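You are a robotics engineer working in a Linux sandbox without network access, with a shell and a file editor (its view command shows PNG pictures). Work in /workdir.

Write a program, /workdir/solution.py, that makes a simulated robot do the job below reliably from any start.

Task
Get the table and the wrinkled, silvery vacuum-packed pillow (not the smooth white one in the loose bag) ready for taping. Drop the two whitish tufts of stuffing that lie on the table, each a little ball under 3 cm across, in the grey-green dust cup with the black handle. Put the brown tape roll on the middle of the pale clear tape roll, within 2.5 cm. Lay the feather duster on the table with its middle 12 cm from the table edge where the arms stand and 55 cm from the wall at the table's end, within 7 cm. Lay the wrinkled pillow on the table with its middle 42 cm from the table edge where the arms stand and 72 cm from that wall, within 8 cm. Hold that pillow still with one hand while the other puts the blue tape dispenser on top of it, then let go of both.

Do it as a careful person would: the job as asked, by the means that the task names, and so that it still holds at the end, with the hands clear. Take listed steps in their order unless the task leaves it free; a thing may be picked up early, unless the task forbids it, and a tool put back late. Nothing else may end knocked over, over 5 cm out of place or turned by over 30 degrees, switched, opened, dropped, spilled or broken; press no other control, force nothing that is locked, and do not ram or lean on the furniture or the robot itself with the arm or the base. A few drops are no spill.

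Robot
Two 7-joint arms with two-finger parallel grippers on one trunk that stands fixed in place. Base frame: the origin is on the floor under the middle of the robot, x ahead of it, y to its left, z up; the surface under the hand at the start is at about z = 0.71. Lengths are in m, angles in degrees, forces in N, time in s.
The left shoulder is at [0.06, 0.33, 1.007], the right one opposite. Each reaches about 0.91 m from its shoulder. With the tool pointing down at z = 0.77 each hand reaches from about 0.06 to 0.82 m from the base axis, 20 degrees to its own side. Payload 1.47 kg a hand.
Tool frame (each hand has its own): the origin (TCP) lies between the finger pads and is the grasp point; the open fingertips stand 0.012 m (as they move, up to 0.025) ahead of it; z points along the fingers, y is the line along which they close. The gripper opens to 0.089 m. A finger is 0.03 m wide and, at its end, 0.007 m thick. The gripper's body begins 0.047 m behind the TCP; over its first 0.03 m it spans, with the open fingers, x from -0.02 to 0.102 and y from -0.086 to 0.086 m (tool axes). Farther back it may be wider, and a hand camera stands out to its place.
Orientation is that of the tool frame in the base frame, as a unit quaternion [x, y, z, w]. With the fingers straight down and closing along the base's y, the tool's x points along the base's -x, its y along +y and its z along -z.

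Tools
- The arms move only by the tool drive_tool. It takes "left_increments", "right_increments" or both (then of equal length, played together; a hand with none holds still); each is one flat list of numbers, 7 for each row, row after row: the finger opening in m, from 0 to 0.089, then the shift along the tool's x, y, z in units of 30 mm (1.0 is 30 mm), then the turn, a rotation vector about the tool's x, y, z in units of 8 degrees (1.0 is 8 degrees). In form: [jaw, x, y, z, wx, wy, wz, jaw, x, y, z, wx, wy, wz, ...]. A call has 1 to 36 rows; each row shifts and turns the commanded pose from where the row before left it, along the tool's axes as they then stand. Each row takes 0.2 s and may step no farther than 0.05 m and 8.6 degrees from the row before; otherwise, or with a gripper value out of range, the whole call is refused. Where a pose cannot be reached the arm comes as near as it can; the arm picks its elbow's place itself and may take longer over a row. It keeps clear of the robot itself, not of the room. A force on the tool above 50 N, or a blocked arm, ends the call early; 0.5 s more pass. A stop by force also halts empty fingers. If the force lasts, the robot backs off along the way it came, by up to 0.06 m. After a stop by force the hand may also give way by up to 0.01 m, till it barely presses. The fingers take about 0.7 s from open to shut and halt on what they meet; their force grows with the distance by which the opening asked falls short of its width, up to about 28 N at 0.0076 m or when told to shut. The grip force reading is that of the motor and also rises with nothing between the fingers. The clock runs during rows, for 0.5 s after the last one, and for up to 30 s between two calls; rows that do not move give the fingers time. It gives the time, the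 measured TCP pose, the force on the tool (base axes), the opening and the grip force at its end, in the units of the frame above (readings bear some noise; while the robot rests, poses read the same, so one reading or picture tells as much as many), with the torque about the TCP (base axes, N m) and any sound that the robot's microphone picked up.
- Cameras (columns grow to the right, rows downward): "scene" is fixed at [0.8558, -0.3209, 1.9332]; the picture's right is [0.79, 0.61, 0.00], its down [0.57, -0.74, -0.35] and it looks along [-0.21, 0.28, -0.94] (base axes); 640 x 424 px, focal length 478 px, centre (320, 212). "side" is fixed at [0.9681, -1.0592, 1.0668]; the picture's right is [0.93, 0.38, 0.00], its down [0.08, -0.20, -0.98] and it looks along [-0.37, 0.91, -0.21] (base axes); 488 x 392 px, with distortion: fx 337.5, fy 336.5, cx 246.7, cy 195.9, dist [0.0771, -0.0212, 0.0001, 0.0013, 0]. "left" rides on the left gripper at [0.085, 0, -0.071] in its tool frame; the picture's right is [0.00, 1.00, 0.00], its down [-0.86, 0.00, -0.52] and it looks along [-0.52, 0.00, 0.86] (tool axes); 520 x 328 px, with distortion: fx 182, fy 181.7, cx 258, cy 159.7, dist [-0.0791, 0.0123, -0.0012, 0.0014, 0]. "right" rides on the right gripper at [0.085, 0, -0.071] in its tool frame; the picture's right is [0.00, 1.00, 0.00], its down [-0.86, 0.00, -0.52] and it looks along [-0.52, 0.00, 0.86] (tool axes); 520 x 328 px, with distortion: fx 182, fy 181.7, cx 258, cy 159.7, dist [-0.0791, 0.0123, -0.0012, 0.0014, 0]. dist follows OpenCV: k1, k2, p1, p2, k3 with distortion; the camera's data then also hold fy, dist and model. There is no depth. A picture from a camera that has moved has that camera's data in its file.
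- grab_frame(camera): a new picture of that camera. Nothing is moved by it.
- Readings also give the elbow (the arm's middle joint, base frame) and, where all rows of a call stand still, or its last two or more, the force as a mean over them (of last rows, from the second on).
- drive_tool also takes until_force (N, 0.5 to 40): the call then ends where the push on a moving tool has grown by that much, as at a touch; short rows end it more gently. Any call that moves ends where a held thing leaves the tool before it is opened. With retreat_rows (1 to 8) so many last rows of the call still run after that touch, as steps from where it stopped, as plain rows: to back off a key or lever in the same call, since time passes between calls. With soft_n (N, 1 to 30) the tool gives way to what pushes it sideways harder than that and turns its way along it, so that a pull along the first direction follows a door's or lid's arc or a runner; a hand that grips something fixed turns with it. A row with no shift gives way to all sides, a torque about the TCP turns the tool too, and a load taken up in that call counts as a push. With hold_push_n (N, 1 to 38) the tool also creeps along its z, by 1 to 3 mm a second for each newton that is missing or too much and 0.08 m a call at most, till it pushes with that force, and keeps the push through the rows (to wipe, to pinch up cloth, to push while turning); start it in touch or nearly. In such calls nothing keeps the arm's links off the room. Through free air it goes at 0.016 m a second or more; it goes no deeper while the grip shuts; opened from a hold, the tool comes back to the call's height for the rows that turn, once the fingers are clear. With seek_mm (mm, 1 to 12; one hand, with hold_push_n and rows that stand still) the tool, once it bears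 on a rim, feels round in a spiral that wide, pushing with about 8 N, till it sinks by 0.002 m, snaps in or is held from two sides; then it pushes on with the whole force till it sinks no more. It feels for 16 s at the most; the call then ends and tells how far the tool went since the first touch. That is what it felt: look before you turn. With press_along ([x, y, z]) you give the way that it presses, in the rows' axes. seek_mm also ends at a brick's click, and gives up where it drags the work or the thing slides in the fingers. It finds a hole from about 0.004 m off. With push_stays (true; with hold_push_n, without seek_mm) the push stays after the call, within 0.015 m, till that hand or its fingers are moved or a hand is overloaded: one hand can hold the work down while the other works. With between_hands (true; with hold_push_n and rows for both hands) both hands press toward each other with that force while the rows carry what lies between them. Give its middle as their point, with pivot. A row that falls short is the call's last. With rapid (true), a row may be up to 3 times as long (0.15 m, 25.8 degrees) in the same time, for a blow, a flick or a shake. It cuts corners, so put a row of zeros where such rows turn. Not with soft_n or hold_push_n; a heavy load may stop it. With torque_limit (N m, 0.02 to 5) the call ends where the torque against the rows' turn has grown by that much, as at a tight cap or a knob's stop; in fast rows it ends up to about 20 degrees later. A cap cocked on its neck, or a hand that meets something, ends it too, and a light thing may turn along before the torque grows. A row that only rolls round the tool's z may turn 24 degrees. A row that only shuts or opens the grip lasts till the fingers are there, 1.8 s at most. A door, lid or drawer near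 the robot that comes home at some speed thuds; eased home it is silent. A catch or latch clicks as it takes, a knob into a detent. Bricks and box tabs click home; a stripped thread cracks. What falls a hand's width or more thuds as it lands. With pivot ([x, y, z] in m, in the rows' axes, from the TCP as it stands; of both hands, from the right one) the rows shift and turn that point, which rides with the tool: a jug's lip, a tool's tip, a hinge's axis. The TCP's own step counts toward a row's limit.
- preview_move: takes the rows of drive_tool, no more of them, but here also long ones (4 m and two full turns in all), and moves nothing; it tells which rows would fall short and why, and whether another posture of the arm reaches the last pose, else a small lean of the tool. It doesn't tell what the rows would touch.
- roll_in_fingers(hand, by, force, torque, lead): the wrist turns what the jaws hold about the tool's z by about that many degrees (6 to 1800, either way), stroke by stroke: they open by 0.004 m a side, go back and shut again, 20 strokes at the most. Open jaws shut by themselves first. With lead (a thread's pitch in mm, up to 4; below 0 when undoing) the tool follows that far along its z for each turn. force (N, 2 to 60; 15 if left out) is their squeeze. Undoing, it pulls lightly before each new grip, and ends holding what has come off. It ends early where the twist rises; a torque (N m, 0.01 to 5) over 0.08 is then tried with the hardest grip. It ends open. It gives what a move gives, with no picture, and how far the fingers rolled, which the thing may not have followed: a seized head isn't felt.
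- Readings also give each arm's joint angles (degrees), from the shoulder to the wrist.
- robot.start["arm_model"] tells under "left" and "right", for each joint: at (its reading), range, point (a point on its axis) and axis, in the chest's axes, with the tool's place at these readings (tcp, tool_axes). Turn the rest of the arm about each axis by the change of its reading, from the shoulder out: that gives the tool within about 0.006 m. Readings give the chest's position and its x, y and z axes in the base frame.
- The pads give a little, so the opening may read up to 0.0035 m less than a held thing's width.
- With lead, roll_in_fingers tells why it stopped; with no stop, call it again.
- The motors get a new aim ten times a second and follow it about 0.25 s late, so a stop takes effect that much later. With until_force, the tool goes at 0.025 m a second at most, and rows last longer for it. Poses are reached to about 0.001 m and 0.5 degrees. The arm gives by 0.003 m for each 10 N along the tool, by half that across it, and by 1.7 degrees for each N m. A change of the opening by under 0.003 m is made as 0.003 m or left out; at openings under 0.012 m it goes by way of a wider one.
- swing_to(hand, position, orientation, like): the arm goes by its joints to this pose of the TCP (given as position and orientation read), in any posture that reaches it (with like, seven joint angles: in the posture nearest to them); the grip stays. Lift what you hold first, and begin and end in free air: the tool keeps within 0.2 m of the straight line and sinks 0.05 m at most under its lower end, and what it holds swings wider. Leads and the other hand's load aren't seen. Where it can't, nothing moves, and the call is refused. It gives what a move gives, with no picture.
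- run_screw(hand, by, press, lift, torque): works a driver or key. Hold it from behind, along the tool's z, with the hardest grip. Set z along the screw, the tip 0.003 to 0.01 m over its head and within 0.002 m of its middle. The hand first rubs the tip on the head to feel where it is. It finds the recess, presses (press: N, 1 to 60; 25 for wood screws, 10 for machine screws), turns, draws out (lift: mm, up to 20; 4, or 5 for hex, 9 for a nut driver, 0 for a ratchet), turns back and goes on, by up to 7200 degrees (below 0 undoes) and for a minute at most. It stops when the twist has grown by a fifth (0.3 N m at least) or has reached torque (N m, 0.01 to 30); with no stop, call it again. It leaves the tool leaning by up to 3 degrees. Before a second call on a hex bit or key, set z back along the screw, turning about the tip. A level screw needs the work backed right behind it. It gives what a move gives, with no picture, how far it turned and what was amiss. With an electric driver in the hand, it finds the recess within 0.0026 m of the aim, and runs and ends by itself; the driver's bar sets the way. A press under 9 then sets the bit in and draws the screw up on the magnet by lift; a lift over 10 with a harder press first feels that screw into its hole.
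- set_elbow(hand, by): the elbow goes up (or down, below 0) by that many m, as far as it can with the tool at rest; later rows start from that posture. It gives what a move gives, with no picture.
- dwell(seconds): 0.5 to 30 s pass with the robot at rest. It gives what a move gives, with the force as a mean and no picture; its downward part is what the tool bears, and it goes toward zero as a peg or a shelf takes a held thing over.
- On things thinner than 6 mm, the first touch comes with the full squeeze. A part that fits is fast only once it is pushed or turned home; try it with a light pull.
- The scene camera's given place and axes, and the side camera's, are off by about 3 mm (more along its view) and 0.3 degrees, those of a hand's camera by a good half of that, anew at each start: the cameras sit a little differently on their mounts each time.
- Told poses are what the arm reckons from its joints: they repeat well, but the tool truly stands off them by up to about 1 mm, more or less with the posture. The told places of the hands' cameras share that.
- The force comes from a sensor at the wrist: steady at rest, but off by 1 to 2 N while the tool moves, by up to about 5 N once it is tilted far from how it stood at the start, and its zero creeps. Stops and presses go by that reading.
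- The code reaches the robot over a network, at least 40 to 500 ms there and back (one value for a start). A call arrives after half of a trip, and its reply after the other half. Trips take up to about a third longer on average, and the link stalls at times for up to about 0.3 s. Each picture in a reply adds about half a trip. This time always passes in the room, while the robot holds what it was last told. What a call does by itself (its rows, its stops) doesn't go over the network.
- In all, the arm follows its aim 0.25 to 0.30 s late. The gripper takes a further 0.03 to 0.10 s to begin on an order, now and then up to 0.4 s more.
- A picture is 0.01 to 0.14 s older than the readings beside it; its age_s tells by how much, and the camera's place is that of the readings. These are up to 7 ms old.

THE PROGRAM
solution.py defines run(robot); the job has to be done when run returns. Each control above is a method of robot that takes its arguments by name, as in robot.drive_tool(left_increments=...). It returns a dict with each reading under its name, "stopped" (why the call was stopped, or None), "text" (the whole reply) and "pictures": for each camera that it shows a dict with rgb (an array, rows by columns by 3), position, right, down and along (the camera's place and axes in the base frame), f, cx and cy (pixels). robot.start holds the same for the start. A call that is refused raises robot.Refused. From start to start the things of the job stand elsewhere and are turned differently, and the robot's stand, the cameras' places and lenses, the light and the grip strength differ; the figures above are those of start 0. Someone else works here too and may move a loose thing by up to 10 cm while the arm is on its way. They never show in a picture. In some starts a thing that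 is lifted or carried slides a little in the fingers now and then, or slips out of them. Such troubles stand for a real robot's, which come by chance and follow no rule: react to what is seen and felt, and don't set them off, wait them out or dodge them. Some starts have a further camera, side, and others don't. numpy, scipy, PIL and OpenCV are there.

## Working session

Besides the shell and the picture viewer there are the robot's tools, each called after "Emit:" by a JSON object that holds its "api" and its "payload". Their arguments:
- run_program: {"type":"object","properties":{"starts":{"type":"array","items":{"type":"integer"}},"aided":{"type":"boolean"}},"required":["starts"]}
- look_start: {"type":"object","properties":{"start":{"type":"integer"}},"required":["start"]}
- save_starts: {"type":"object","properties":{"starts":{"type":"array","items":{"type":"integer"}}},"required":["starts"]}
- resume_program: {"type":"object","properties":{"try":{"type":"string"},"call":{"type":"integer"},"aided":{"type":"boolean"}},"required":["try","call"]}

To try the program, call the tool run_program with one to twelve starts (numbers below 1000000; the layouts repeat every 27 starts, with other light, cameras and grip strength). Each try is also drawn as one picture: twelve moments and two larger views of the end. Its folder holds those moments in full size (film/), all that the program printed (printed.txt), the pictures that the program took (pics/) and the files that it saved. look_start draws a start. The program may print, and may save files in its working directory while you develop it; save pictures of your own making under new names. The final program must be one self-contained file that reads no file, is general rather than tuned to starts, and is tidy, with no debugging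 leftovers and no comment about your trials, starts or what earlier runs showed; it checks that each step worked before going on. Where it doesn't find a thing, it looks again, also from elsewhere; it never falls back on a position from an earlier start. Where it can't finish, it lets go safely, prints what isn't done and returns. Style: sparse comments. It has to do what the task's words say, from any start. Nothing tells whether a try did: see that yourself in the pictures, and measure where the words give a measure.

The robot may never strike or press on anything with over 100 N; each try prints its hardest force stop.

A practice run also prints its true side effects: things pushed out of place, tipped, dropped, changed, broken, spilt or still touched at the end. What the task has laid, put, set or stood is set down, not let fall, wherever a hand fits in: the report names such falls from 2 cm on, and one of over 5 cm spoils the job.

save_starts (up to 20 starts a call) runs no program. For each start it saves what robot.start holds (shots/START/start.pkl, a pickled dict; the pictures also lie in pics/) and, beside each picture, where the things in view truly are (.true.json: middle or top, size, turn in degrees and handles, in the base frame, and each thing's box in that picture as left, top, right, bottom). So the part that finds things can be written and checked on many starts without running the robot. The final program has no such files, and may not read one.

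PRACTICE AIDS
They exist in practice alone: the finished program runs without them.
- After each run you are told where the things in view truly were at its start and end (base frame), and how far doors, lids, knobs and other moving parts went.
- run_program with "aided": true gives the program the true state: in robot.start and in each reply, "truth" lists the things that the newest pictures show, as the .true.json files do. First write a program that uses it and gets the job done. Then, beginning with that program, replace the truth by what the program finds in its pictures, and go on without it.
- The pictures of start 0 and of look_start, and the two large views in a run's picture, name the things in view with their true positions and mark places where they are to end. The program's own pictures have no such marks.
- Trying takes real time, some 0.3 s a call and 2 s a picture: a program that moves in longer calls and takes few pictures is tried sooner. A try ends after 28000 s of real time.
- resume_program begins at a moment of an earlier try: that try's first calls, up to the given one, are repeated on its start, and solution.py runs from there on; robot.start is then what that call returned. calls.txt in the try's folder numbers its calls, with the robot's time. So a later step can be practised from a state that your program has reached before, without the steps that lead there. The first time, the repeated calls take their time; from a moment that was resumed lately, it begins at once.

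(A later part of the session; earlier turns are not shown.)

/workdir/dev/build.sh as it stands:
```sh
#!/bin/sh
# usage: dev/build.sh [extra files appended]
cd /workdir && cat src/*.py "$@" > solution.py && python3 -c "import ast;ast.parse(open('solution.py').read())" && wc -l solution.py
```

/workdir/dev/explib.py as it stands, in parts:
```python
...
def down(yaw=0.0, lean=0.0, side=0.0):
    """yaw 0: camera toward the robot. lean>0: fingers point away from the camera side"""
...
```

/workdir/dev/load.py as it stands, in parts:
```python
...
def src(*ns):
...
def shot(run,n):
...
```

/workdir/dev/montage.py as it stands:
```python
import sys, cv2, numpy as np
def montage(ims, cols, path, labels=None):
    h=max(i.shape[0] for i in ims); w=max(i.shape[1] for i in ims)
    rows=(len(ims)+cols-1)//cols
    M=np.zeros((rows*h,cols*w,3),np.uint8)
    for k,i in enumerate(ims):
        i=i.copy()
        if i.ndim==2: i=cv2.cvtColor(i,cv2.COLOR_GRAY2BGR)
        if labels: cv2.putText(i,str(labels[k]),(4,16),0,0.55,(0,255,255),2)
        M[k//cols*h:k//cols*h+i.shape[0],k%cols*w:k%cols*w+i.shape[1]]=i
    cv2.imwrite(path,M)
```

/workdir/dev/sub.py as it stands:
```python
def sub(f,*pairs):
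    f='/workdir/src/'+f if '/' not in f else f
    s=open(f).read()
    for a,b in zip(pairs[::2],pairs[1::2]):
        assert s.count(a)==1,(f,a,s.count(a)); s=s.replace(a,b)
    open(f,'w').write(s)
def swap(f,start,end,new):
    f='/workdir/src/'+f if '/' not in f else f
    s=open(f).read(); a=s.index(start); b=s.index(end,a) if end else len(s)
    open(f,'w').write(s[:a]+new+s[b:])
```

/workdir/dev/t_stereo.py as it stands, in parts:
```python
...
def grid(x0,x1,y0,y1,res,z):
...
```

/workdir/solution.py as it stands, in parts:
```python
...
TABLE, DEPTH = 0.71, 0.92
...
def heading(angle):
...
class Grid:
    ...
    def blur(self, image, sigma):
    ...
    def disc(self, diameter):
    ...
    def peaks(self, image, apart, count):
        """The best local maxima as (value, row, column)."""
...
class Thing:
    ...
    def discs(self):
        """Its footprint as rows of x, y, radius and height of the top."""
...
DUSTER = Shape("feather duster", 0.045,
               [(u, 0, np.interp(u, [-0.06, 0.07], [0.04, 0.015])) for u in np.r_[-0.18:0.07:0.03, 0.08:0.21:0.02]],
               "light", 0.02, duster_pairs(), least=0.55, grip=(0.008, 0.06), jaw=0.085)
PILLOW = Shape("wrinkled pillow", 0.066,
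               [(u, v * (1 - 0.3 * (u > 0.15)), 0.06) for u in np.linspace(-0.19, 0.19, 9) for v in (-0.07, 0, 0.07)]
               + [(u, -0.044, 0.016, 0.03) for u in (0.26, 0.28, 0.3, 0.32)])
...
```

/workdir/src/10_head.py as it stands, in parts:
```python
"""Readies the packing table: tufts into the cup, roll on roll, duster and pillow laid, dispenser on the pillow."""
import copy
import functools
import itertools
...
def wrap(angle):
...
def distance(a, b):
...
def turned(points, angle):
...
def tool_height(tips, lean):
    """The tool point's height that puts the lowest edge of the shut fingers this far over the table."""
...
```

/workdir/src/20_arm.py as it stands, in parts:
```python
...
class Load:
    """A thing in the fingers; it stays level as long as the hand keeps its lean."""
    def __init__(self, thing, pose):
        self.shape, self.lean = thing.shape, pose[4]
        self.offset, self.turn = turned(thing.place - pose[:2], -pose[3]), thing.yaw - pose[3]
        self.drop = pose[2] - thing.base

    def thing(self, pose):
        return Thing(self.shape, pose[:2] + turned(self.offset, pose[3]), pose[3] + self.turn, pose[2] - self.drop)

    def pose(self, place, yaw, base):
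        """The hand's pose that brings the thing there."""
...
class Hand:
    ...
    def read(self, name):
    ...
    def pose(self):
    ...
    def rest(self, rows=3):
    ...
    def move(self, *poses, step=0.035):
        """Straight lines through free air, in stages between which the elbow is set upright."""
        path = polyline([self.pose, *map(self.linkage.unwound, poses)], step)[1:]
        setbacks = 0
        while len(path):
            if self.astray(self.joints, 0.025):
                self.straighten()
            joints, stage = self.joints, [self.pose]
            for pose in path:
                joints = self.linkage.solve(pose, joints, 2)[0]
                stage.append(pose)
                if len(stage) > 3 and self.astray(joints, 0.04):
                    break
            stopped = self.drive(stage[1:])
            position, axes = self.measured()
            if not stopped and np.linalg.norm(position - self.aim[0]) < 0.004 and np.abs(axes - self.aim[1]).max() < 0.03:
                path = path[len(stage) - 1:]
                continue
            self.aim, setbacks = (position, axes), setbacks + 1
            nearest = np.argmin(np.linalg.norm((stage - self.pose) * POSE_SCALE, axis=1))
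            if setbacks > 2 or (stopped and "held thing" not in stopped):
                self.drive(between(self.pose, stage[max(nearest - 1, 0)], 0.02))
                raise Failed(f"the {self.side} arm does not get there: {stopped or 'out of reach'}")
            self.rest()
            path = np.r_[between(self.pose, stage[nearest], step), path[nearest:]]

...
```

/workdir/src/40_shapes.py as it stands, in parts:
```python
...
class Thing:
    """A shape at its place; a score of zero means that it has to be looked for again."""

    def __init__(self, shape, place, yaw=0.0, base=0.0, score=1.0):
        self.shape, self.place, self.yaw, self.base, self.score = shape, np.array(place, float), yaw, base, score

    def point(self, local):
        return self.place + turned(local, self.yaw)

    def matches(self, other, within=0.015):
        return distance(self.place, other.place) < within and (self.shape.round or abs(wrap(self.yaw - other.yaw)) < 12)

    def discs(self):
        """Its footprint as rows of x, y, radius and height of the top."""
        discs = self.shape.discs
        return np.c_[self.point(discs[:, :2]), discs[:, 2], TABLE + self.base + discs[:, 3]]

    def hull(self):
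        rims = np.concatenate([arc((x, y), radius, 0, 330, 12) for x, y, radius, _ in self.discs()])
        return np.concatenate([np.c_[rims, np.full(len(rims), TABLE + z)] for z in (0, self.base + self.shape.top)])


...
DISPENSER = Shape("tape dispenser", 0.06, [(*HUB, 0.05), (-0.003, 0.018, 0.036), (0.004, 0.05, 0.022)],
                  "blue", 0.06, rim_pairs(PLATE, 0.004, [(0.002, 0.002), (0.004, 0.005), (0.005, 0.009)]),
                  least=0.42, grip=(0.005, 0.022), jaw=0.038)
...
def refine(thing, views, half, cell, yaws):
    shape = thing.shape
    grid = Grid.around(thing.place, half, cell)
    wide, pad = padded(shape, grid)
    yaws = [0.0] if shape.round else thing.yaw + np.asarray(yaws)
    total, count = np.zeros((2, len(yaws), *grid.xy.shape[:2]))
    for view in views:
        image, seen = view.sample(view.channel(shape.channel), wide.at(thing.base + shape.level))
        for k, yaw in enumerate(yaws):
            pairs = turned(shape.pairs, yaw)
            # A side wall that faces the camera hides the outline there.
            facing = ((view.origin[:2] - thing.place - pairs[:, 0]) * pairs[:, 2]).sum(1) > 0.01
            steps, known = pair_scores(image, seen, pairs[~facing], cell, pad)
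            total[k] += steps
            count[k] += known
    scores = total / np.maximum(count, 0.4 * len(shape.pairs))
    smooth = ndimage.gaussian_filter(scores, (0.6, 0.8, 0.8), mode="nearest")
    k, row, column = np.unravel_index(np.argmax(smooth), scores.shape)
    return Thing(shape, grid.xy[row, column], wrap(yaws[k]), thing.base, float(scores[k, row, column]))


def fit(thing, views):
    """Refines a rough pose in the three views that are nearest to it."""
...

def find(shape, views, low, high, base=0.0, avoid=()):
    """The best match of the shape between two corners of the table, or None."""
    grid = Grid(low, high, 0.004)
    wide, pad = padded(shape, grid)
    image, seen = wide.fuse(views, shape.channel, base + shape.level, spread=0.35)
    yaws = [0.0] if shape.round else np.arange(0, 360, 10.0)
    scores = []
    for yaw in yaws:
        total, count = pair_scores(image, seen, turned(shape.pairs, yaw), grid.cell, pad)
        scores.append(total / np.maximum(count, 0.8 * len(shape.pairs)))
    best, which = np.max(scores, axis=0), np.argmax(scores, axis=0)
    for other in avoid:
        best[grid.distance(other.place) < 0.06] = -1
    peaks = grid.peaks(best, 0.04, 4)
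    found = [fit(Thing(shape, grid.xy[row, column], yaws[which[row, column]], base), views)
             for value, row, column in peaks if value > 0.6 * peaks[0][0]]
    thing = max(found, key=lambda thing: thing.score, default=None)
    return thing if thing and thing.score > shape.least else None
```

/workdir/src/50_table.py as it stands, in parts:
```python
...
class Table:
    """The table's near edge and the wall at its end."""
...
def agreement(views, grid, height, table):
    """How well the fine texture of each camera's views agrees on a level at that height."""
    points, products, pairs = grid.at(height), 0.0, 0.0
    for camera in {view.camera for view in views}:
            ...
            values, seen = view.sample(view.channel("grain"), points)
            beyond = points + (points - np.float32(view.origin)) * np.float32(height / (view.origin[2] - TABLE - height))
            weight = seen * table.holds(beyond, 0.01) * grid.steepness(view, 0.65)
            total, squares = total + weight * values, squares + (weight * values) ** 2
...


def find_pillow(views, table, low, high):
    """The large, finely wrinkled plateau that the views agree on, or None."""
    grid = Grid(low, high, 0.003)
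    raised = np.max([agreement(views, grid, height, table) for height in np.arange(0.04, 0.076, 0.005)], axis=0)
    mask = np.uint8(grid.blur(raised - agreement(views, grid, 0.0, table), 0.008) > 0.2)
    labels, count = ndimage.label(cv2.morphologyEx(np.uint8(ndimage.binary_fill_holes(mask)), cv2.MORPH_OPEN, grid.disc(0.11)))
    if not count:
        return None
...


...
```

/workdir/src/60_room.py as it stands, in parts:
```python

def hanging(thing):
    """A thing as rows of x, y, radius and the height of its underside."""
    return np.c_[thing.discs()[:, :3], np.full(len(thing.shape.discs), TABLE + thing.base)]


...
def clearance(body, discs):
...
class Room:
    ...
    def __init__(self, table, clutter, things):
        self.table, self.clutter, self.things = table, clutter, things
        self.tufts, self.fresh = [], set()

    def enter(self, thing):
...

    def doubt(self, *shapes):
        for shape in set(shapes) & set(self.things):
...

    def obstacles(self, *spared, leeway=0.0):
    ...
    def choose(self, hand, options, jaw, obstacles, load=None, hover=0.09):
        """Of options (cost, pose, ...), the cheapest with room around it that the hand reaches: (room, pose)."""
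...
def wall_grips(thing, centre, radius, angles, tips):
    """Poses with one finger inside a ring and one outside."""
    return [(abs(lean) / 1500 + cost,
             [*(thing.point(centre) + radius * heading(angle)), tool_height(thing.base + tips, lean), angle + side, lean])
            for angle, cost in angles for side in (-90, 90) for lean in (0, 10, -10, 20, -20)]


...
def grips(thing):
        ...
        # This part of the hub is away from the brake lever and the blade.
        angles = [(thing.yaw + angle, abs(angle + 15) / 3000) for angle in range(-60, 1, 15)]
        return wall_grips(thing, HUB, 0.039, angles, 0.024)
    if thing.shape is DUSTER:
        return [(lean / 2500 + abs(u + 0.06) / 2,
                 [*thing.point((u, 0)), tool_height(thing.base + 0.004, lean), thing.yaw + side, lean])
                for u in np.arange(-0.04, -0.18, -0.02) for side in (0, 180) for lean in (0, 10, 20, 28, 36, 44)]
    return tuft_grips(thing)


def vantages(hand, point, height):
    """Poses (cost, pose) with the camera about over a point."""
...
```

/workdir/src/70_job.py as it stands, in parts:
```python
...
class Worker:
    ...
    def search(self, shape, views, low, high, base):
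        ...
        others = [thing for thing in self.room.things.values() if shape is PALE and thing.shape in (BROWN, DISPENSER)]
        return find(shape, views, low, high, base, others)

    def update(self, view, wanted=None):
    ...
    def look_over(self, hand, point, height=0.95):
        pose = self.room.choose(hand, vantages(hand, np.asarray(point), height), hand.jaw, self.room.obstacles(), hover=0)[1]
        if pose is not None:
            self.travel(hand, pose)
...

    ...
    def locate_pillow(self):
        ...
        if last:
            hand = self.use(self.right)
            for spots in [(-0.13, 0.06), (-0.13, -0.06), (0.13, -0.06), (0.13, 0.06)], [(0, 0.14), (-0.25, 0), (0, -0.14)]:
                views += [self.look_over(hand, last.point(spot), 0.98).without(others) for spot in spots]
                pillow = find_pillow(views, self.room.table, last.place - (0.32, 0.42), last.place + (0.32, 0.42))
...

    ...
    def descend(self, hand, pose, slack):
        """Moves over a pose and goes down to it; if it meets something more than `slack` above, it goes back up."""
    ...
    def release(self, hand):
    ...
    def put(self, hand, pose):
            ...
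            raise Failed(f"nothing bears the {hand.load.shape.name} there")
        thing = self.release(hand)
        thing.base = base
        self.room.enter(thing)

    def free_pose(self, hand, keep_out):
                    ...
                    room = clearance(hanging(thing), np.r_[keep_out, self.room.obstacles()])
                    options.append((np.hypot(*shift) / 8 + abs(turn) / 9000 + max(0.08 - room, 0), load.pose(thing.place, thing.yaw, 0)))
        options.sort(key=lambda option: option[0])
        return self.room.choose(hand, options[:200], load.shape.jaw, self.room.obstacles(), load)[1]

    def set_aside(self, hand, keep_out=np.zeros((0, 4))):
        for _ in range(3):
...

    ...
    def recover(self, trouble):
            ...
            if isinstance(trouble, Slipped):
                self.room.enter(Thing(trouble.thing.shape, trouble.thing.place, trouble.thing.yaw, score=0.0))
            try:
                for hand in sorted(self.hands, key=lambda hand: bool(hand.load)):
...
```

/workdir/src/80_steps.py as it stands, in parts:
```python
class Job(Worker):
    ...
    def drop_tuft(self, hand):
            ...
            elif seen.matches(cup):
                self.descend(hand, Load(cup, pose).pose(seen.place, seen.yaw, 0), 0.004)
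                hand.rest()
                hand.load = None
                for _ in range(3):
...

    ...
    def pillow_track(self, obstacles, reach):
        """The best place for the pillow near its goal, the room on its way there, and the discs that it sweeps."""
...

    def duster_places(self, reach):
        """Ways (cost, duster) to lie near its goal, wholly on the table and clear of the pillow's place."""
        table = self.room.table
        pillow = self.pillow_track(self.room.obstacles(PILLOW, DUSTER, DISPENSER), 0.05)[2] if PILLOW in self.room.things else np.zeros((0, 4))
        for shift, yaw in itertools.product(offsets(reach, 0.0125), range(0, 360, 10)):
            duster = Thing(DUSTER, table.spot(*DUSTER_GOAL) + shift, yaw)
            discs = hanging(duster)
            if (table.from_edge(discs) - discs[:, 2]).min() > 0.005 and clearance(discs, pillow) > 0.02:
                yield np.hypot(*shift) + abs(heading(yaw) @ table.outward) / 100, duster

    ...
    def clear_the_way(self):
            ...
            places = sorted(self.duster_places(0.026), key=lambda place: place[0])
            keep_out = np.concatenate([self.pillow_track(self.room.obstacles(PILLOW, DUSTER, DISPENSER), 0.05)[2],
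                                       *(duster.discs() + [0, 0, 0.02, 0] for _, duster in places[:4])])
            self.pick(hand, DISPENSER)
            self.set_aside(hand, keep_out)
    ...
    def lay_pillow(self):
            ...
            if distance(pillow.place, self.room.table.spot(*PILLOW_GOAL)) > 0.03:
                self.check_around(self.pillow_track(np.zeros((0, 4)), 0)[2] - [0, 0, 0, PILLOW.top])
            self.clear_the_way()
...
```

```bash
cd /workdir && cat > /tmp/e.py <<'E'
exec(open('dev/sub.py').read())
sub('40_shapes.py',
'''    """A shape at its place; a score of zero means that it has to be looked for again."""

    def __init__(self, shape, place, yaw=0.0, base=0.0, score=1.0):
        self.shape, self.place, self.yaw, self.base, self.score = shape, np.array(place, float), yaw, base, score

    def point(self, local):
        return self.place + turned(local, self.yaw)

    def matches(self, other, within=0.015):
        return distance(self.place, other.place) < within and (self.shape.round or abs(wrap(self.yaw - other.yaw)) < 12)
''','''    """A shape at its place. With a score of zero it has to be looked for again; with flip -1 it lies upside down."""

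    def __init__(self, shape, place, yaw=0.0, base=0.0, score=1.0, flip=1):
        self.shape, self.place, self.yaw, self.base = shape, np.array(place, float), yaw, base
        self.score, self.flip = score, flip

    def point(self, local):
        return self.place + turned(np.multiply(local, (self.flip, 1)), self.yaw)

    def matches(self, other, within=0.015):
        aligned = self.shape.round or (abs(wrap(self.yaw - other.yaw)) < 12 and self.flip == other.flip)
        return aligned and distance(self.place, other.place) < within
''',
'''            pairs = turned(shape.pairs, yaw)
''','''            pairs = turned(shape.pairs * (thing.flip, 1), yaw)
''',
'''    return Thing(shape, grid.xy[row, column], wrap(yaws[k]), thing.base, float(scores[k, row, column]))
''','''    return Thing(shape, grid.xy[row, column], wrap(yaws[k]), thing.base, float(scores[k, row, column]), thing.flip)
''',
'''def find(shape, views, low, high, base=0.0, avoid=()):''','''def find(shape, views, low, high, base=0.0, avoid=(), flips=(1,)):''',
'''    found = [fit(Thing(shape, grid.xy[row, column], yaws[which[row, column]], base), views)
             for value, row, column in peaks if value > 0.6 * peaks[0][0]]
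''','''    found = [fit(Thing(shape, grid.xy[row, column], yaws[which[row, column]], base, flip=flip), views)
             for value, row, column in peaks if value > 0.6 * peaks[0][0] for flip in flips]
''')
sub('20_arm.py',
'''        self.shape, self.lean = thing.shape, pose[4]
''','''        self.shape, self.flip, self.lean = thing.shape, thing.flip, pose[4]
''',
'''        return Thing(self.shape, pose[:2] + turned(self.offset, pose[3]), pose[3] + self.turn, pose[2] - self.drop)
''','''        place = pose[:2] + turned(self.offset, pose[3])
        return Thing(self.shape, place, pose[3] + self.turn, pose[2] - self.drop, flip=self.flip)
''')
sub('60_room.py',
'''        angles = [(thing.yaw + angle, abs(angle + 15) / 3000) for angle in range(-60, 1, 15)]
''','''        angles = [(thing.yaw + 90 - thing.flip * angle, abs(angle - 105) / 3000) for angle in range(90, 151, 15)]
''',
'''        return [(lean / 2500 + abs(u + 0.06) / 2,
                 [*thing.point((u, 0)), tool_height(thing.base + 0.004, lean), thing.yaw + side, lean])
                for u in np.arange(-0.04, -0.18, -0.02) for side in (0, 180) for lean in (0, 10, 20, 28, 36, 44)]
''','''        # A steep lean reaches far, but leaves few ways to set the duster down near the robot.
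        return [(lean / 2500 + max(lean - 28, 0) / 250 + abs(u + 0.06) / 2,
                 [*thing.point((u, 0)), tool_height(thing.base + 0.004, lean), thing.yaw + side, lean])
                for u in np.arange(-0.04, -0.18, -0.02) for side in (0, 180) for lean in (0, 10, 20, 24, 28, 36, 44)]
''',
'''        self.tufts, self.fresh = [], set()
''','''        self.tufts, self.fresh, self.fallen = [], set(), set()
''')
sub('70_job.py',
'''        return find(shape, views, low, high, base, others)
''','''        flips = (1, -1) if shape is DISPENSER and shape in self.room.fallen else (1,)
        return find(shape, views, low, high, base, others, flips)
''',
'''                self.room.enter(Thing(trouble.thing.shape, trouble.thing.place, trouble.thing.yaw, score=0.0))
''','''                self.room.lose(trouble.thing)
''',
'''        thing = self.release(hand)
        self.room.enter(Thing(thing.shape, thing.place, thing.yaw, score=0.0))
''','''        self.room.lose(self.release(hand))
''')
sub('60_room.py',
'''    def doubt(self, *shapes):''','''    def lose(self, thing):
        self.enter(Thing(thing.shape, thing.place, thing.yaw, score=0.0))
        self.fallen.add(thing.shape)

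    def doubt(self, *shapes):''')
sub('80_steps.py',
'''                self.descend(hand, Load(cup, pose).pose(seen.place, seen.yaw, 0), 0.004)
                hand.rest()
''','''                # From here on, a tuft that slips falls into the cup.
                with contextlib.suppress(Slipped):
                    self.descend(hand, Load(cup, pose).pose(seen.place, seen.yaw, 0), 0.004)
                    hand.rest()
''')
sub('10_head.py','import copy\n','import contextlib\nimport copy\n')
E
python3 /tmp/e.py && dev/build.sh && awk 'length>120{print FILENAME": "FNR": "length}' src/*.py; python3 -m pyflakes solution.py 2>&1 | head -5
```

```text
1582 solution.py
src/20_arm.py: 209: 122
src/50_table.py: 52: 121
src/50_table.py: 65: 127
src/60_room.py: 155: 122
src/70_job.py: 143: 125
src/70_job.py: 190: 123
src/70_job.py: 285: 137
src/80_steps.py: 124: 143
python3.13: No module named pyflakes
```

```bash
cd /workdir && cat > /tmp/e.py <<'E'
exec(open('dev/sub.py').read())
sub('20_arm.py',
'''            if not stopped and np.linalg.norm(position - self.aim[0]) < 0.004 and np.abs(axes - self.aim[1]).max() < 0.03:
''','''            arrived = np.linalg.norm(position - self.aim[0]) < 0.004 and np.abs(axes - self.aim[1]).max() < 0.03
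            if arrived and not stopped:
''')
sub('50_table.py',
'''            beyond = points + (points - np.float32(view.origin)) * np.float32(height / (view.origin[2] - TABLE - height))
''','''            stretch = np.float32(height / (view.origin[2] - TABLE - height))
            beyond = points + stretch * (points - np.float32(view.origin))
''',
'''    raised = np.max([agreement(views, grid, height, table) for height in np.arange(0.04, 0.076, 0.005)], axis=0)
    mask = np.uint8(grid.blur(raised - agreement(views, grid, 0.0, table), 0.008) > 0.2)
    labels, count = ndimage.label(cv2.morphologyEx(np.uint8(ndimage.binary_fill_holes(mask)), cv2.MORPH_OPEN, grid.disc(0.11)))
''','''    high_up = np.max([agreement(views, grid, height, table) for height in np.arange(0.04, 0.076, 0.005)], axis=0)
    mask = ndimage.binary_fill_holes(grid.blur(high_up - agreement(views, grid, 0.0, table), 0.008) > 0.2)
    labels, count = ndimage.label(cv2.morphologyEx(np.uint8(mask), cv2.MORPH_OPEN, grid.disc(0.11)))
''')
sub('60_room.py',
'''    return [(abs(lean) / 1500 + cost,
             [*(thing.point(centre) + radius * heading(angle)), tool_height(thing.base + tips, lean), angle + side, lean])
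''','''    middle, level = thing.point(centre), thing.base + tips
    return [(abs(lean) / 1500 + cost,
             [*(middle + radius * heading(angle)), tool_height(level, lean), angle + side, lean])
''')
sub('70_job.py',
'''        pose = self.room.choose(hand, vantages(hand, np.asarray(point), height), hand.jaw, self.room.obstacles(), hover=0)[1]
''','''        options = vantages(hand, np.asarray(point), height)
        pose = self.room.choose(hand, options, hand.jaw, self.room.obstacles(), hover=0)[1]
''',
'''            for spots in [(-0.13, 0.06), (-0.13, -0.06), (0.13, -0.06), (0.13, 0.06)], [(0, 0.14), (-0.25, 0), (0, -0.14)]:
''','''            for spots in ([(-0.13, 0.06), (-0.13, -0.06), (0.13, -0.06), (0.13, 0.06)],
                          [(0, 0.14), (-0.25, 0), (0, -0.14)]):
''',
'''                    options.append((np.hypot(*shift) / 8 + abs(turn) / 9000 + max(0.08 - room, 0), load.pose(thing.place, thing.yaw, 0)))
''','''                    cost = np.hypot(*shift) / 8 + abs(turn) / 9000 + max(0.08 - room, 0)
                    options.append((cost, load.pose(thing.place, thing.yaw, 0)))
''',
'''    def set_aside(self, hand, keep_out=np.zeros((0, 4))):''','''    def set_aside(self, hand, keep_out=NOTHING):''')
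sub('60_room.py','''

def hanging(thing):''','''

NOTHING = np.zeros((0, 4))


def hanging(thing):''')
sub('80_steps.py',
'''    def duster_places(self, reach):
        """Ways (cost, duster) to lie near its goal, wholly on the table and clear of the pillow's place."""
        table = self.room.table
        pillow = self.pillow_track(self.room.obstacles(PILLOW, DUSTER, DISPENSER), 0.05)[2] if PILLOW in self.room.things else np.zeros((0, 4))
''','''    def pillow_lane(self):
        """The discs that have to stay free for the pillow."""
        if PILLOW not in self.room.things:
            return NOTHING
        return self.pillow_track(self.room.obstacles(PILLOW, DUSTER, DISPENSER), 0.05)[2]

    def duster_places(self, reach):
        """Ways (cost, duster) to lie near its goal, wholly on the table and clear of the pillow's place."""
        table, lane = self.room.table, self.pillow_lane()
''',
'''and clearance(discs, pillow) > 0.02:''','''and clearance(discs, lane) > 0.02:''',
'''            keep_out = np.concatenate([self.pillow_track(self.room.obstacles(PILLOW, DUSTER, DISPENSER), 0.05)[2],
                                       *(duster.discs() + [0, 0, 0.02, 0] for _, duster in places[:4])])
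''','''            keep_out = np.vstack([self.pillow_lane(), *(duster.discs() + [0, 0, 0.02, 0] for _, duster in places[:4])])
''',
'''self.pillow_track(np.zeros((0, 4)), 0)''','''self.pillow_track(NOTHING, 0)''')
E
python3 /tmp/e.py && dev/build.sh && awk 'length>120{print FILENAME": "FNR": "length}' src/*.py; python3 - <<'E'
import ast,re
s=open('/workdir/solution.py').read(); t=ast.parse(s)
names=[n.name for n in ast.walk(t) if isinstance(n,(ast.FunctionDef,ast.ClassDef))]+[x.id for n in t.body if isinstance(n,ast.Assign) for y in n.targets for x in ast.walk(y) if isinstance(x,ast.Name)]
attrs={n.attr for n in ast.walk(t) if isinstance(n,ast.Attribute) and isinstance(n.ctx,ast.Store)}
for n in set(names):
    if len(re.findall(r'\b'+n+r'\b',s))<2: print('unused',n)
loads={n.attr for n in ast.walk(t) if isinstance(n,ast.Attribute) and isinstance(n.ctx,ast.Load)}
print('attrs never read',attrs-loads)
for f in ast.walk(t):
    if isinstance(f,ast.FunctionDef):
        st={n.id for n in ast.walk(f) if isinstance(n,ast.Name) and isinstance(n.ctx,ast.Store)}|{a.arg for a in f.args.args}
        ld={n.id for n in ast.walk(f) if isinstance(n,ast.Name) and isinstance(n.ctx,ast.Load)}
        if st-ld-{'_','self'}: print(f.name,st-ld-{'_','self'})
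E
(timeout 560 python3 dev/sim.py 0 14 > /tmp/sim_a.txt 2>&1 & timeout 560 python3 dev/sim.py 14 27 > /tmp/sim_b.txt 2>&1; wait); cat /tmp/sim_a.txt /tmp/sim_b.txt | cut -c1-200
```

```text
1595 solution.py
attrs never read set()
elbow 0.166 swings 30.0 looks 40.0 {'tuft': array([0.174, 0.174]), 'roll': array([0.085, 0.091]), 'dispenser': array([0.121, 0.127]), 'duster': array([0.121, 0.148])}
elbow 0.161 swings 37.0 looks 41.0 {'tuft': array([0.174, 0.174]), 'roll': array([0.085, 0.091]), 'duster': array([0.121, 0.121]), 'dispenser': array([0.121, 0.124])}
```

```bash
cd /workdir && dev/build.sh dev/trace.py dev/slip.py
```

```text
1696 solution.py
```

Emit:
{"api": "run_program", "payload": {"starts": [3,12,20], "aided": true}}

```text
start 3: the program ran to its end; ended at 2132 s after 1622 calls; force stops 0; side effects: dispenser was dropped, not set down; tape dispenser was let fall 11 cm into its place; picture: runs/029_start3/film.png
truly, at the start (base frame, m): stuffing tuft middle [0.278, -0.195, 0.715], turned 171.0 degrees; dust cup middle [0.397, -0.374, 0.771], turned 97.0 degrees; stuffing tuft middle [0.622, -0.466, 0.715], turned 19.0 degrees; packing tape roll middle [0.559, 0.509, 0.734], turned 30.0 degrees; packing tape roll middle [0.346, 0.502, 0.734], turned -56.0 degrees; feather duster middle [0.93, 0.486, 0.727], turned -170.0 degrees; packing table back strip top [0.315, -0.15, 0.71], turned 90.0 degrees; vacuum-packed pillow middle [0.82, 0.041, 0.74]; packing table middle [0.64, -0.107, 0.355], turned 90.0 degrees; tape dispenser middle [0.323, 0.337, 0.74], turned -131.0 degrees; packing tape roll middle [0.297, 0.357, 0.74], turned to 0.0 degrees (shut 0.0, open 360.0); tape brake middle [0.319, 0.389, 0.74], turned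 to -0.0 degrees (shut 0.0, open 2.0); shipping label middle [0.5, 0.24, 0.71], turned -98.0 degrees
truly, at the end (base frame, m): stuffing tuft middle [0.448, -0.38, 0.719], turned -166.0 degrees; dust cup middle [0.397, -0.374, 0.771], turned 97.0 degrees; stuffing tuft middle [0.437, -0.428, 0.719], turned -122.0 degrees; packing tape roll middle [0.347, 0.506, 0.782], turned 25.0 degrees; packing tape roll middle [0.343, 0.504, 0.734], turned -57.0 degrees; feather duster middle [0.93, 0.486, 0.727], turned -170.0 degrees; packing table back strip top [0.315, -0.15, 0.71], turned 90.0 degrees; vacuum-packed pillow middle [0.82, 0.041, 0.74]; packing table middle [0.64, -0.107, 0.355], turned 90.0 degrees; tape dispenser middle [0.449, 0.396, 0.749], turned 126.0 degrees; tape brake middle [0.436, 0.415, 0.795], turned to -0.0 degrees (shut 0.0, open 2.0); packing tape roll middle [0.431, 0.421, 0.757], turned to -3.1 degrees (shut 0.0, open 360.0); shipping label middle [0.5, 0.24, 0.71], turned -98.0 degrees
truly, parts that move: packing tape roll turns from 0 (shut) to 360 (open) degrees: 0 at the start, 0 to 0 on the way, 0 at the end; tape brake turns from 0 (shut) to 2 (open) degrees: -0 at the start, -0 to -0 on the way, -0 at the end; packing tape roll turns from 0 (shut) to 360 (open) degrees: -1.2 at the start, -1.2 to -1.2 on the way, -1.2 at the end; packing tape roll turns from 0 (shut) to 360 (open) degrees: -1.2 at the start, -1.2 to -1.2 on the way, -1.2 at the end; packing tape roll turns from 0 (shut) to 360 (open) degrees: 1.3 at the start, 1.3 to 1.3 on the way, 1.3 at the end; packing tape roll turns from 0 (shut) to 360 (open) degrees: -3.1 at the start, -3.1 to -3.1 on the way, -3.1 at the end
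Trouble: the tuft slipped out of the fingers
Trouble: the brown roll slipped out of the fingers
Trouble: the tape dispenser slipped out of the fingers
Trouble: the tape dispenser was not found
Trouble: the tape dispenser was not found
Trouble: the tape dispenser was not found
Trouble: the tape dispenser was not found
Trouble: the tape dispenser was not found
Trouble: the tape dispenser was not found
Trouble: the tape dispenser was not found
Trouble: the tape dispenser was not found
Trouble: the tape dispenser was not found
Trouble: the tape dispenser was not found
Trouble: the tape dispenser was not found
Trouble: the tape dispenser was not found
Trouble: the tape dispenser was not found
Trouble: the tape dispenser was not found
Trouble: the tape dispenser was not found
Trouble: the tape dispenser was not found
Trouble: the tape dispenser was not found
Trouble: the tape dispenser was not found
Trouble: the tape dispenser was not found
Trouble: the tape dispenser was not found
Trouble: the tape dispenser was not found
Trouble: the tape dispenser was not found
Not done: the feather duster in its place
Not done: the wrinkled pillow in its place
Not done: the tape dispenser on the pillow

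start 12: the program ran to its end; ended at 1011 s after 677 calls; force stops 0; side effects: none; picture: runs/029_start12/film.png
truly, at the start (base frame, m): stuffing tuft middle [0.504, -0.148, 0.715], turned -113.0 degrees; dust cup middle [0.401, -0.383, 0.771], turned 67.0 degrees; stuffing tuft middle [0.425, -0.143, 0.715], turned -150.0 degrees; packing tape roll middle [0.534, 0.525, 0.734], turned 22.0 degrees; packing tape roll middle [0.295, 0.554, 0.734], turned -37.0 degrees; feather duster middle [0.93, 0.486, 0.727], turned -170.0 degrees; packing table back strip top [0.315, -0.15, 0.71], turned 90.0 degrees; vacuum-packed pillow middle [0.82, 0.041, 0.74]; packing table middle [0.64, -0.107, 0.355], turned 90.0 degrees; tape dispenser middle [0.344, 0.387, 0.74], turned -48.0 degrees; packing tape roll middle [0.321, 0.364, 0.74], turned to 0.0 degrees (shut 0.0, open 360.0); tape brake middle [0.292, 0.39, 0.74], turned to -0.0 degrees (shut 0.0, open 2.0)
truly, at the end (base frame, m): stuffing tuft middle [0.469, -0.357, 0.72], turned 7.0 degrees; dust cup middle [0.401, -0.383, 0.771], turned 67.0 degrees; stuffing tuft middle [0.468, -0.375, 0.72], turned -40.0 degrees; packing tape roll middle [0.293, 0.557, 0.782], turned 14.0 degrees; packing tape roll middle [0.295, 0.555, 0.734], turned -36.0 degrees; feather duster middle [0.331, 0.152, 0.727], turned -120.0 degrees; packing table back strip top [0.315, -0.15, 0.71], turned 90.0 degrees; vacuum-packed pillow middle [0.586, 0.05, 0.74]; packing table middle [0.64, -0.107, 0.355], turned 90.0 degrees; tape dispenser middle [0.611, -0.002, 0.801], turned 172.0 degrees; shipping label middle [0.5, 0.24, 0.71], turned -98.0 degrees; packing tape roll middle [0.613, 0.03, 0.801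], turned to 1.6 degrees (shut 0.0, open 360.0)
truly, parts that move: packing tape roll turns from 0 (shut) to 360 (open) degrees: 0 at the start, 0 to 0 on the way, 0 at the end; tape brake turns from 0 (shut) to 2 (open) degrees: -0 at the start, -0 to -0 on the way, -0 at the end; packing tape roll turns from 0 (shut) to 360 (open) degrees: -0.2 at the start, -0.2 to -0.2 on the way, -0.2 at the end; packing tape roll turns from 0 (shut) to 360 (open) degrees: -0.2 at the start, -0.2 to -0.2 on the way, -0.2 at the end; packing tape roll turns from 0 (shut) to 360 (open) degrees: 0 at the start, 0 to 0 on the way, 0 at the end; packing tape roll turns from 0 (shut) to 360 (open) degrees: -2.3 at the start, -2.3 to -2.3 on the way, -2.3 at the end; packing tape roll turns from 0 (shut) to 360 (open) degrees: -2.3 at the start, -2.3 to -2.3 on the way, -2.3 at the end; packing tape roll turns from 0 (shut) to 360 (open) degrees: -2.3 at the start, -2.3 to -2.3 on the way, -2.3 at the end
Trouble: the tuft slipped out of the fingers
Trouble: the brown roll slipped out of the fingers
Trouble: the tape dispenser slipped out of the fingers
Trouble: the wrinkled pillow is out of reach
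Trouble: the wrinkled pillow is out of reach
Not done: both tufts in the dust cup
Not done: the wrinkled pillow in its place

start 20: the program ran to its end; ended at 930 s after 576 calls; force stops 0; side effects: none; picture: runs/029_start20/film.png
truly, at the start (base frame, m): stuffing tuft middle [0.486, -0.041, 0.715], turned 165.0 degrees; dust cup middle [0.27, -0.561, 0.771], turned -87.0 degrees; stuffing tuft middle [0.62, -0.202, 0.715], turned -110.0 degrees; packing tape roll middle [0.505, 0.552, 0.734], turned -120.0 degrees; packing tape roll middle [0.334, 0.509, 0.734], turned -19.0 degrees; feather duster middle [0.93, 0.486, 0.727], turned -170.0 degrees; packing table back strip top [0.315, -0.15, 0.71], turned 90.0 degrees; vacuum-packed pillow middle [0.82, 0.041, 0.74]; packing table middle [0.64, -0.107, 0.355], turned 90.0 degrees; tape dispenser middle [0.373, 0.306, 0.74], turned -88.0 degrees; tape brake middle [0.335, 0.342, 0.74], turned to -0.0 degrees (shut 0.0, open 2.0); packing tape roll middle [0.341, 0.303, 0.74], turned to 0.0 degrees (shut 0.0, open 360.0); shipping label middle [0.5, 0.24, 0.71], turned -98.0 degrees
truly, at the end (base frame, m): stuffing tuft middle [0.216, -0.596, 0.719], turned 32.0 degrees; dust cup middle [0.27, -0.561, 0.771], turned -87.0 degrees; stuffing tuft middle [0.239, -0.605, 0.719], turned 30.0 degrees; packing tape roll middle [0.397, 0.48, 0.761], turned -152.0 degrees; packing tape roll middle [0.327, 0.511, 0.734], turned -21.0 degrees; feather duster middle [0.303, 0.146, 0.727], turned -101.0 degrees; packing table back strip top [0.315, -0.15, 0.71], turned 90.0 degrees; vacuum-packed pillow middle [0.601, -0.016, 0.74]; packing table middle [0.64, -0.107, 0.355],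 turned 90.0 degrees; tape dispenser middle [0.596, 0.004, 0.802], turned -152.0 degrees; shipping label middle [0.5, 0.24, 0.71], turned -98.0 degrees; packing tape roll middle [0.58, 0.032, 0.802], turned to 7.4 degrees (shut 0.0, open 360.0); tape brake middle [0.612, 0.054, 0.803], turned to -0.0 degrees (shut 0.0, open 2.0)
truly, parts that move: tape brake turns from 0 (shut) to 2 (open) degrees: -0 at the start, -0 to -0 on the way, -0 at the end; packing tape roll turns from 0 (shut) to 360 (open) degrees: 0 at the start, 0 to 0.5 on the way, 0.5 at the end; packing tape roll turns from 0 (shut) to 360 (open) degrees: 0.5 at the start, 0.5 to 0.5 on the way, 0.5 at the end; packing tape roll turns from 0 (shut) to 360 (open) degrees: 5.2 at the start, 5.2 to 5.2 on the way, 5.2 at the end; packing tape roll turns from 0 (shut) to 360 (open) degrees: 5 at the start, 5 to 5 on the way, 5 at the end; packing tape roll turns from 0 (shut) to 360 (open) degrees: 5.1 at the start, 5.1 to 5.1 on the way, 5.1 at the end; packing tape roll turns from 0 (shut) to 360 (open) degrees: 5.1 at the start, 5.1 to 5.1 on the way, 5.1 at the end; packing tape roll turns from 0 (shut) to 360 (open) degrees: 7.4 at the start, 7.4 to 7.4 on the way, 7.4 at the end
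Trouble: the tuft slipped out of the fingers
Trouble: the brown roll slipped out of the fingers
Trouble: the left hand met something on its way down
Trouble: the left hand met something on its way down
Trouble: the left hand met something on its way down
Trouble: the left hand met something on its way down
Trouble: the tape dispenser slipped out of the fingers
Trouble: the feather duster slipped out of the fingers
Trouble: the left hand met something on its way down
Trouble: the left hand met something on its way down
Not done: the brown roll on the pale roll
```

```bash
cd /workdir; sed -n '/> lay_duster/,$p' runs/029_start12/log.txt | grep -v -E "^\s*[0-9.]+ #[0-9]+ +(sink|check_around . . -> False)" | cut -c1-170 | head -70
```

```text
 396.0 #267 > lay_duster 
 397.5 #269  check_around [0.304 0.147 0.250 0.710] -> True
 397.5 #269  > pick L feather duster
 405.0 #273   observe L feather duster -> <duster 0.927,0.484 y9 b0.000 s1.00 e4>
 417.8 #282    locate_pillow  -> <pillow 0.828,0.039 y103 b0.000 s0.12 e8>
 417.8 #282   check_around . L -> True
 428.7 #286   observe L feather duster -> <duster 0.928,0.482 y8 b0.000 s1.00 e4>
 428.7 #286   > take L <duster 0.928,0.482 y8 b0.000 s1.00 e4> [0.789 0.463 0.742 8 10]
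 437.2 #289    set_jaw L 0.000 -> 0.055 z0.7424 F7.2 w0.0548
 446.1 #292  observe L -> None held <duster 0.329,0.147 y60 b0.090 s1.00 e8>
 446.1 #292  > put L [0.259 0.026 0.742 60 10]
 455.9 #297   land L 0.728 2.500 -> True z0.7480 F0.5 w0.0443
 457.7 #298   set_jaw L 0.085 -> 0.085 z0.7480 F0.3 w0.0848
 462.8 #303 locate feather duster -> <duster 0.333,0.150 y61 b0.000 s0.95 e3>
 462.8 #303 > lay_pillow 
 476.2 #313  check_around . -> True
 476.2 #313  > press_pillow R [0.789 0.028 0.792 26 24] 0.080 5
 497.1 #324   land R 0.767 2 -> True z0.7894 F2.1 w0.0805
 505.7 #331   press R 5.600 -> True z0.7810 F6.9 w0.0783
 505.7 #331  press_pillow  -> 0.600
 511.5 #334  STOP drive_tool stopped in row 3 (right hand): the held thing left the tool; the commanded pose is now the measured one
 522.7 #344  locate_pillow  -> <pillow 0.599,-0.035 y97 b0.000 s0.11 e14>
 522.7 #344 > load_pillow 
 522.7 #344  > press_pillow R [0.619 -0.194 0.797 14 0.000] 0.040 8.500
 533.7 #350   land R 0.772 2 -> True z0.7914 F1.0 w0.0400
 546.4 #360   press R 8.300 -> True z0.7794 F8.7 w0.0408
 546.4 #360  press_pillow  -> -0.200
 552.6 #361  set_jaw R 0.000 -> 0.006 z0.7794 F7.8 w0.0059
 552.6 #361  > pick L tape dispenser
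 554.5 #363   observe L tape dispenser -> <dispenser 0.343,0.387 y-47 b0.000 s0.98 e1>
 554.5 #363   > take L <dispenser 0.343,0.387 y-47 b0.000 s0.98 e1> [0.320 0.325 0.760 -2.000 0.000]
 562.0 #366    set_jaw L 0.000 -> 0.016 z0.7600 F0.2 w0.0157
 563.3 #368  observe L -> None held <dispenser 0.347,0.381 y-52 b0.022 s1.00 e6>
 563.3 #368  press R 3.800 -> True z0.7794 F7.9 w0.0059
 569.3 #369  INJECT slip <dispenser 0.566,0.057 y-128 b0.091 s1.00 e396>
 572.7 #370 ! load_pillow : Slipped the tape dispenser slipped out of the fingers
 572.7 #370 > recover the tape dispenser slipped out of the fingers
 575.7 #371  set_jaw R 0.020 -> 0.020 z0.7794 F2.3 w0.0200
 592.3 #381 locate tape dispenser -> <dispenser 0.560,0.066 y-115 b0.058 s0.94 e1>
 615.6 #397 locate_pillow  -> <pillow 0.614,-0.104 y110 b0.000 s0.08 e83>
 615.6 #397 > load_pillow 
 615.6 #397  > lay_pillow 
 633.5 #409   check_around . -> True
 633.5 #409   > press_pillow R [0.611 -0.085 0.788 44 0.000] 0.080 5
 652.9 #420    land R 0.763 2 -> True z0.7847 F1.6 w0.0799
 658.9 #425    press R 4.900 -> True z0.7787 F5.3 w0.0805
 658.9 #425   press_pillow  -> -0.100
 660.9 #427   STOP drive_tool stopped in row 3 (right hand): the held thing left the tool; the commanded pose is now the measured one
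 672.3 #437   locate_pillow  -> <pillow 0.607,-0.031 y77 b0.000 s0.07 e84>
 682.8 #444   locate tape dispenser -> <dispenser 0.550,0.143 y-111 b0.058 s0.96 e3>
 682.8 #444 > load_pillow 
 682.8 #444  > press_pillow R [0.571 -0.186 0.797 16 0.000] 0.040 8.500
 699.9 #452   land R 0.772 2 -> True z0.7811 F1.5 w0.0397
 719.3 #468   press R 8.300 -> False z0.7619 F8.1 w0.0416
 719.3 #468  press_pillow  -> -0.200
 721.1 #469  set_jaw R 0.000 -> 0.000 z0.7619 F8.9 w0.0000
 721.1 #469  > pick L tape dispenser
 724.2 #471   observe L tape dispenser -> <dispenser 0.549,0.140 y-111 b0.058 s0.97 e3>
 724.2 #471   > take L <dispenser 0.549,0.140 y-111 b0.058 s0.97 e3> [0.496 0.118 0.818 -36 0.000]
 732.5 #474    set_jaw L 0.000 -> 0.017 z0.8180 F0.0 w0.0165
 733.7 #476  observe L -> None held <dispenser 0.546,0.141 y-107 b0.080 s1.00 e4>
 733.7 #476  press R 3.800 -> True z0.7619 F8.7 w0.0000
 738.0 #477  > put L [0.578 0.042 0.821 -111 0.000]
 746.1 #483   land L 0.807 2.500 -> True z0.8232 F-0.3 w0.0157
 747.7 #484   set_jaw L 0.038 -> 0.038 z0.8232 F0.0 w0.0381
 752.0 #486  set_jaw R 0.020 -> 0.021 z0.7619 F4.0 w0.0208
 765.0 #495 locate tape dispenser -> <dispenser 0.614,-0.003 y175 b0.058 s0.95 e3>
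 765.0 #495 > drop_tufts 
 813.9 #535  > pick_tuft R <tuft 0.446,-0.574 y0 b0.000 s0.42 e200>
 821.1 #537   spot_tuft R [0.446 -0.574] -> None
```

View /workdir/runs/029_start12/film.png

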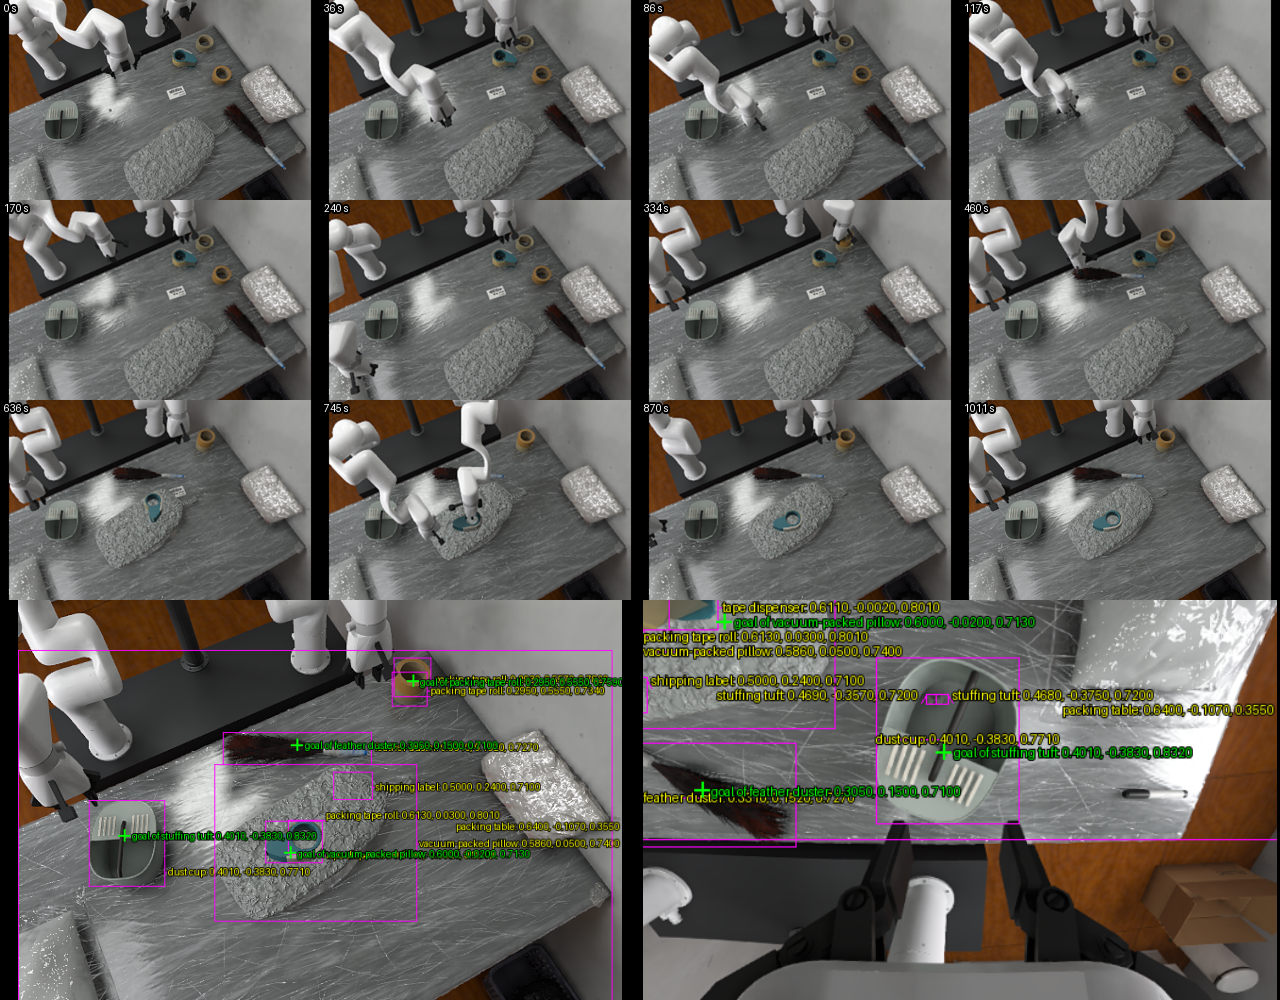

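```bash
cd /workdir && cat runs/02[18]_*/log.txt runs/01[68]_*/log.txt | grep -o -E "<pillow [^>]*>" | grep -o -E " s0\.[0-9]+" | sort | uniq -c; cat > /tmp/e.py <<'E'
exec(open('dev/sub.py').read())
sub('50_table.py',
'''def find_pillow(views, table, low, high):
    """The large, finely wrinkled plateau that the views agree on, or None."""
''','''def find_pillow(views, table, low, high, riders=()):
    """The large, finely wrinkled plateau that the views agree on, with what lies on it; or None."""
''',
'''    mask = ndimage.binary_fill_holes(grid.blur(high_up - agreement(views, grid, 0.0, table), 0.008) > 0.2)
    labels, count = ndimage.label(cv2.morphologyEx(np.uint8(mask), cv2.MORPH_OPEN, grid.disc(0.11)))
''','''    mask = grid.blur(high_up - agreement(views, grid, 0.0, table), 0.008) > 0.2
    for x, y, radius, _ in (disc for rider in riders for disc in rider.discs()):
        mask |= grid.distance((x, y)) < radius + 0.015
    mask = cv2.morphologyEx(np.uint8(ndimage.binary_fill_holes(mask)), cv2.MORPH_OPEN, grid.disc(0.11))
    labels, count = ndimage.label(mask)
''')
E
python3 /tmp/e.py; cat > /tmp/t3.py <<'E'
exec(open('/workdir/dev/load.py').read()); exec(src(10,20,30,40,50))
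import re
tb=Table.__new__(Table); tb.outward,tb.edge,tb.wallward,tb.wall=np.array([1.,0]),.182,np.array([0,1.]),.7
for run in ['runs/029_start12','runs/029_start20','runs/024_start10','runs/024_start12']:
    L=json.load(open(run+'/log.json'))['shots']
    for line in open(run+'/log.txt'):
        m=re.search(r'#(\d+) +locate_pillow  -> (<.*>)',line)
        if not m: continue
        n=int(m.group(1)); S=[s for s in L if s['n']<=n][-4:]; V=[shot(run,s['n']) for s in S]
        T=[t for s in S for t in s['truth'] or []]
        P=[t for t in T if t['name']=='vacuum-packed pillow']; D=[t for t in T if t['name']=='tape dispenser' and t['centre'][2]>.78]
        if not P: continue
        c=np.array(P[-1]['centre'][:2]); R=[Thing(DISPENSER,D[-1]['centre'][:2],D[-1]['yaw']+(180 if D[-1].get('tilt',0)>90 else 0),.058)] if D else []
        if not R: continue
        o=[find_pillow(V,tb,c-(.32,.42),c+(.32,.42),r) for r in ((),R)]
        print(run[5:],n,m.group(2),['None' if p is None else f'e{distance(p.place,c)*1000:.0f} y{p.yaw:.0f} a{p.score:.3f}' for p in o])
E
python3 /tmp/t3.py
```

```text
      2  s0.10
     92  s0.11
      5  s0.12
029_start12 397 <pillow 0.614,-0.104 y110 b0.000 s0.08 e83> ['None', 'e8 y98 a0.105']
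029_start12 437 <pillow 0.607,-0.031 y77 b0.000 s0.07 e84> ['e84 y77 a0.075', 'e51 y103 a0.091']
029_start12 609 <pillow 0.587,0.057 y101 b0.000 s0.12 e7> ['e7 y98 a0.118', 'e7 y98 a0.118']
029_start12 640 <pillow 0.585,0.049 y100 b0.000 s0.11 e1> ['e2 y100 a0.110', 'e2 y100 a0.110']
029_start12 672 <pillow 0.587,0.048 y99 b0.000 s0.11 e3> ['e4 y98 a0.112', 'e4 y98 a0.112']
029_start20 567 <pillow 0.603,-0.021 y103 b0.000 s0.11 e6> ['e6 y103 a0.110', 'e6 y103 a0.110']
024_start10 483 <pillow 0.609,-0.128 y98 b0.000 s0.11 e6> ['None', 'e4 y98 a0.102']
024_start12 408 <pillow 0.609,-0.030 y102 b0.000 s0.11 e6> ['e6 y102 a0.111', 'e6 y102 a0.111']
```

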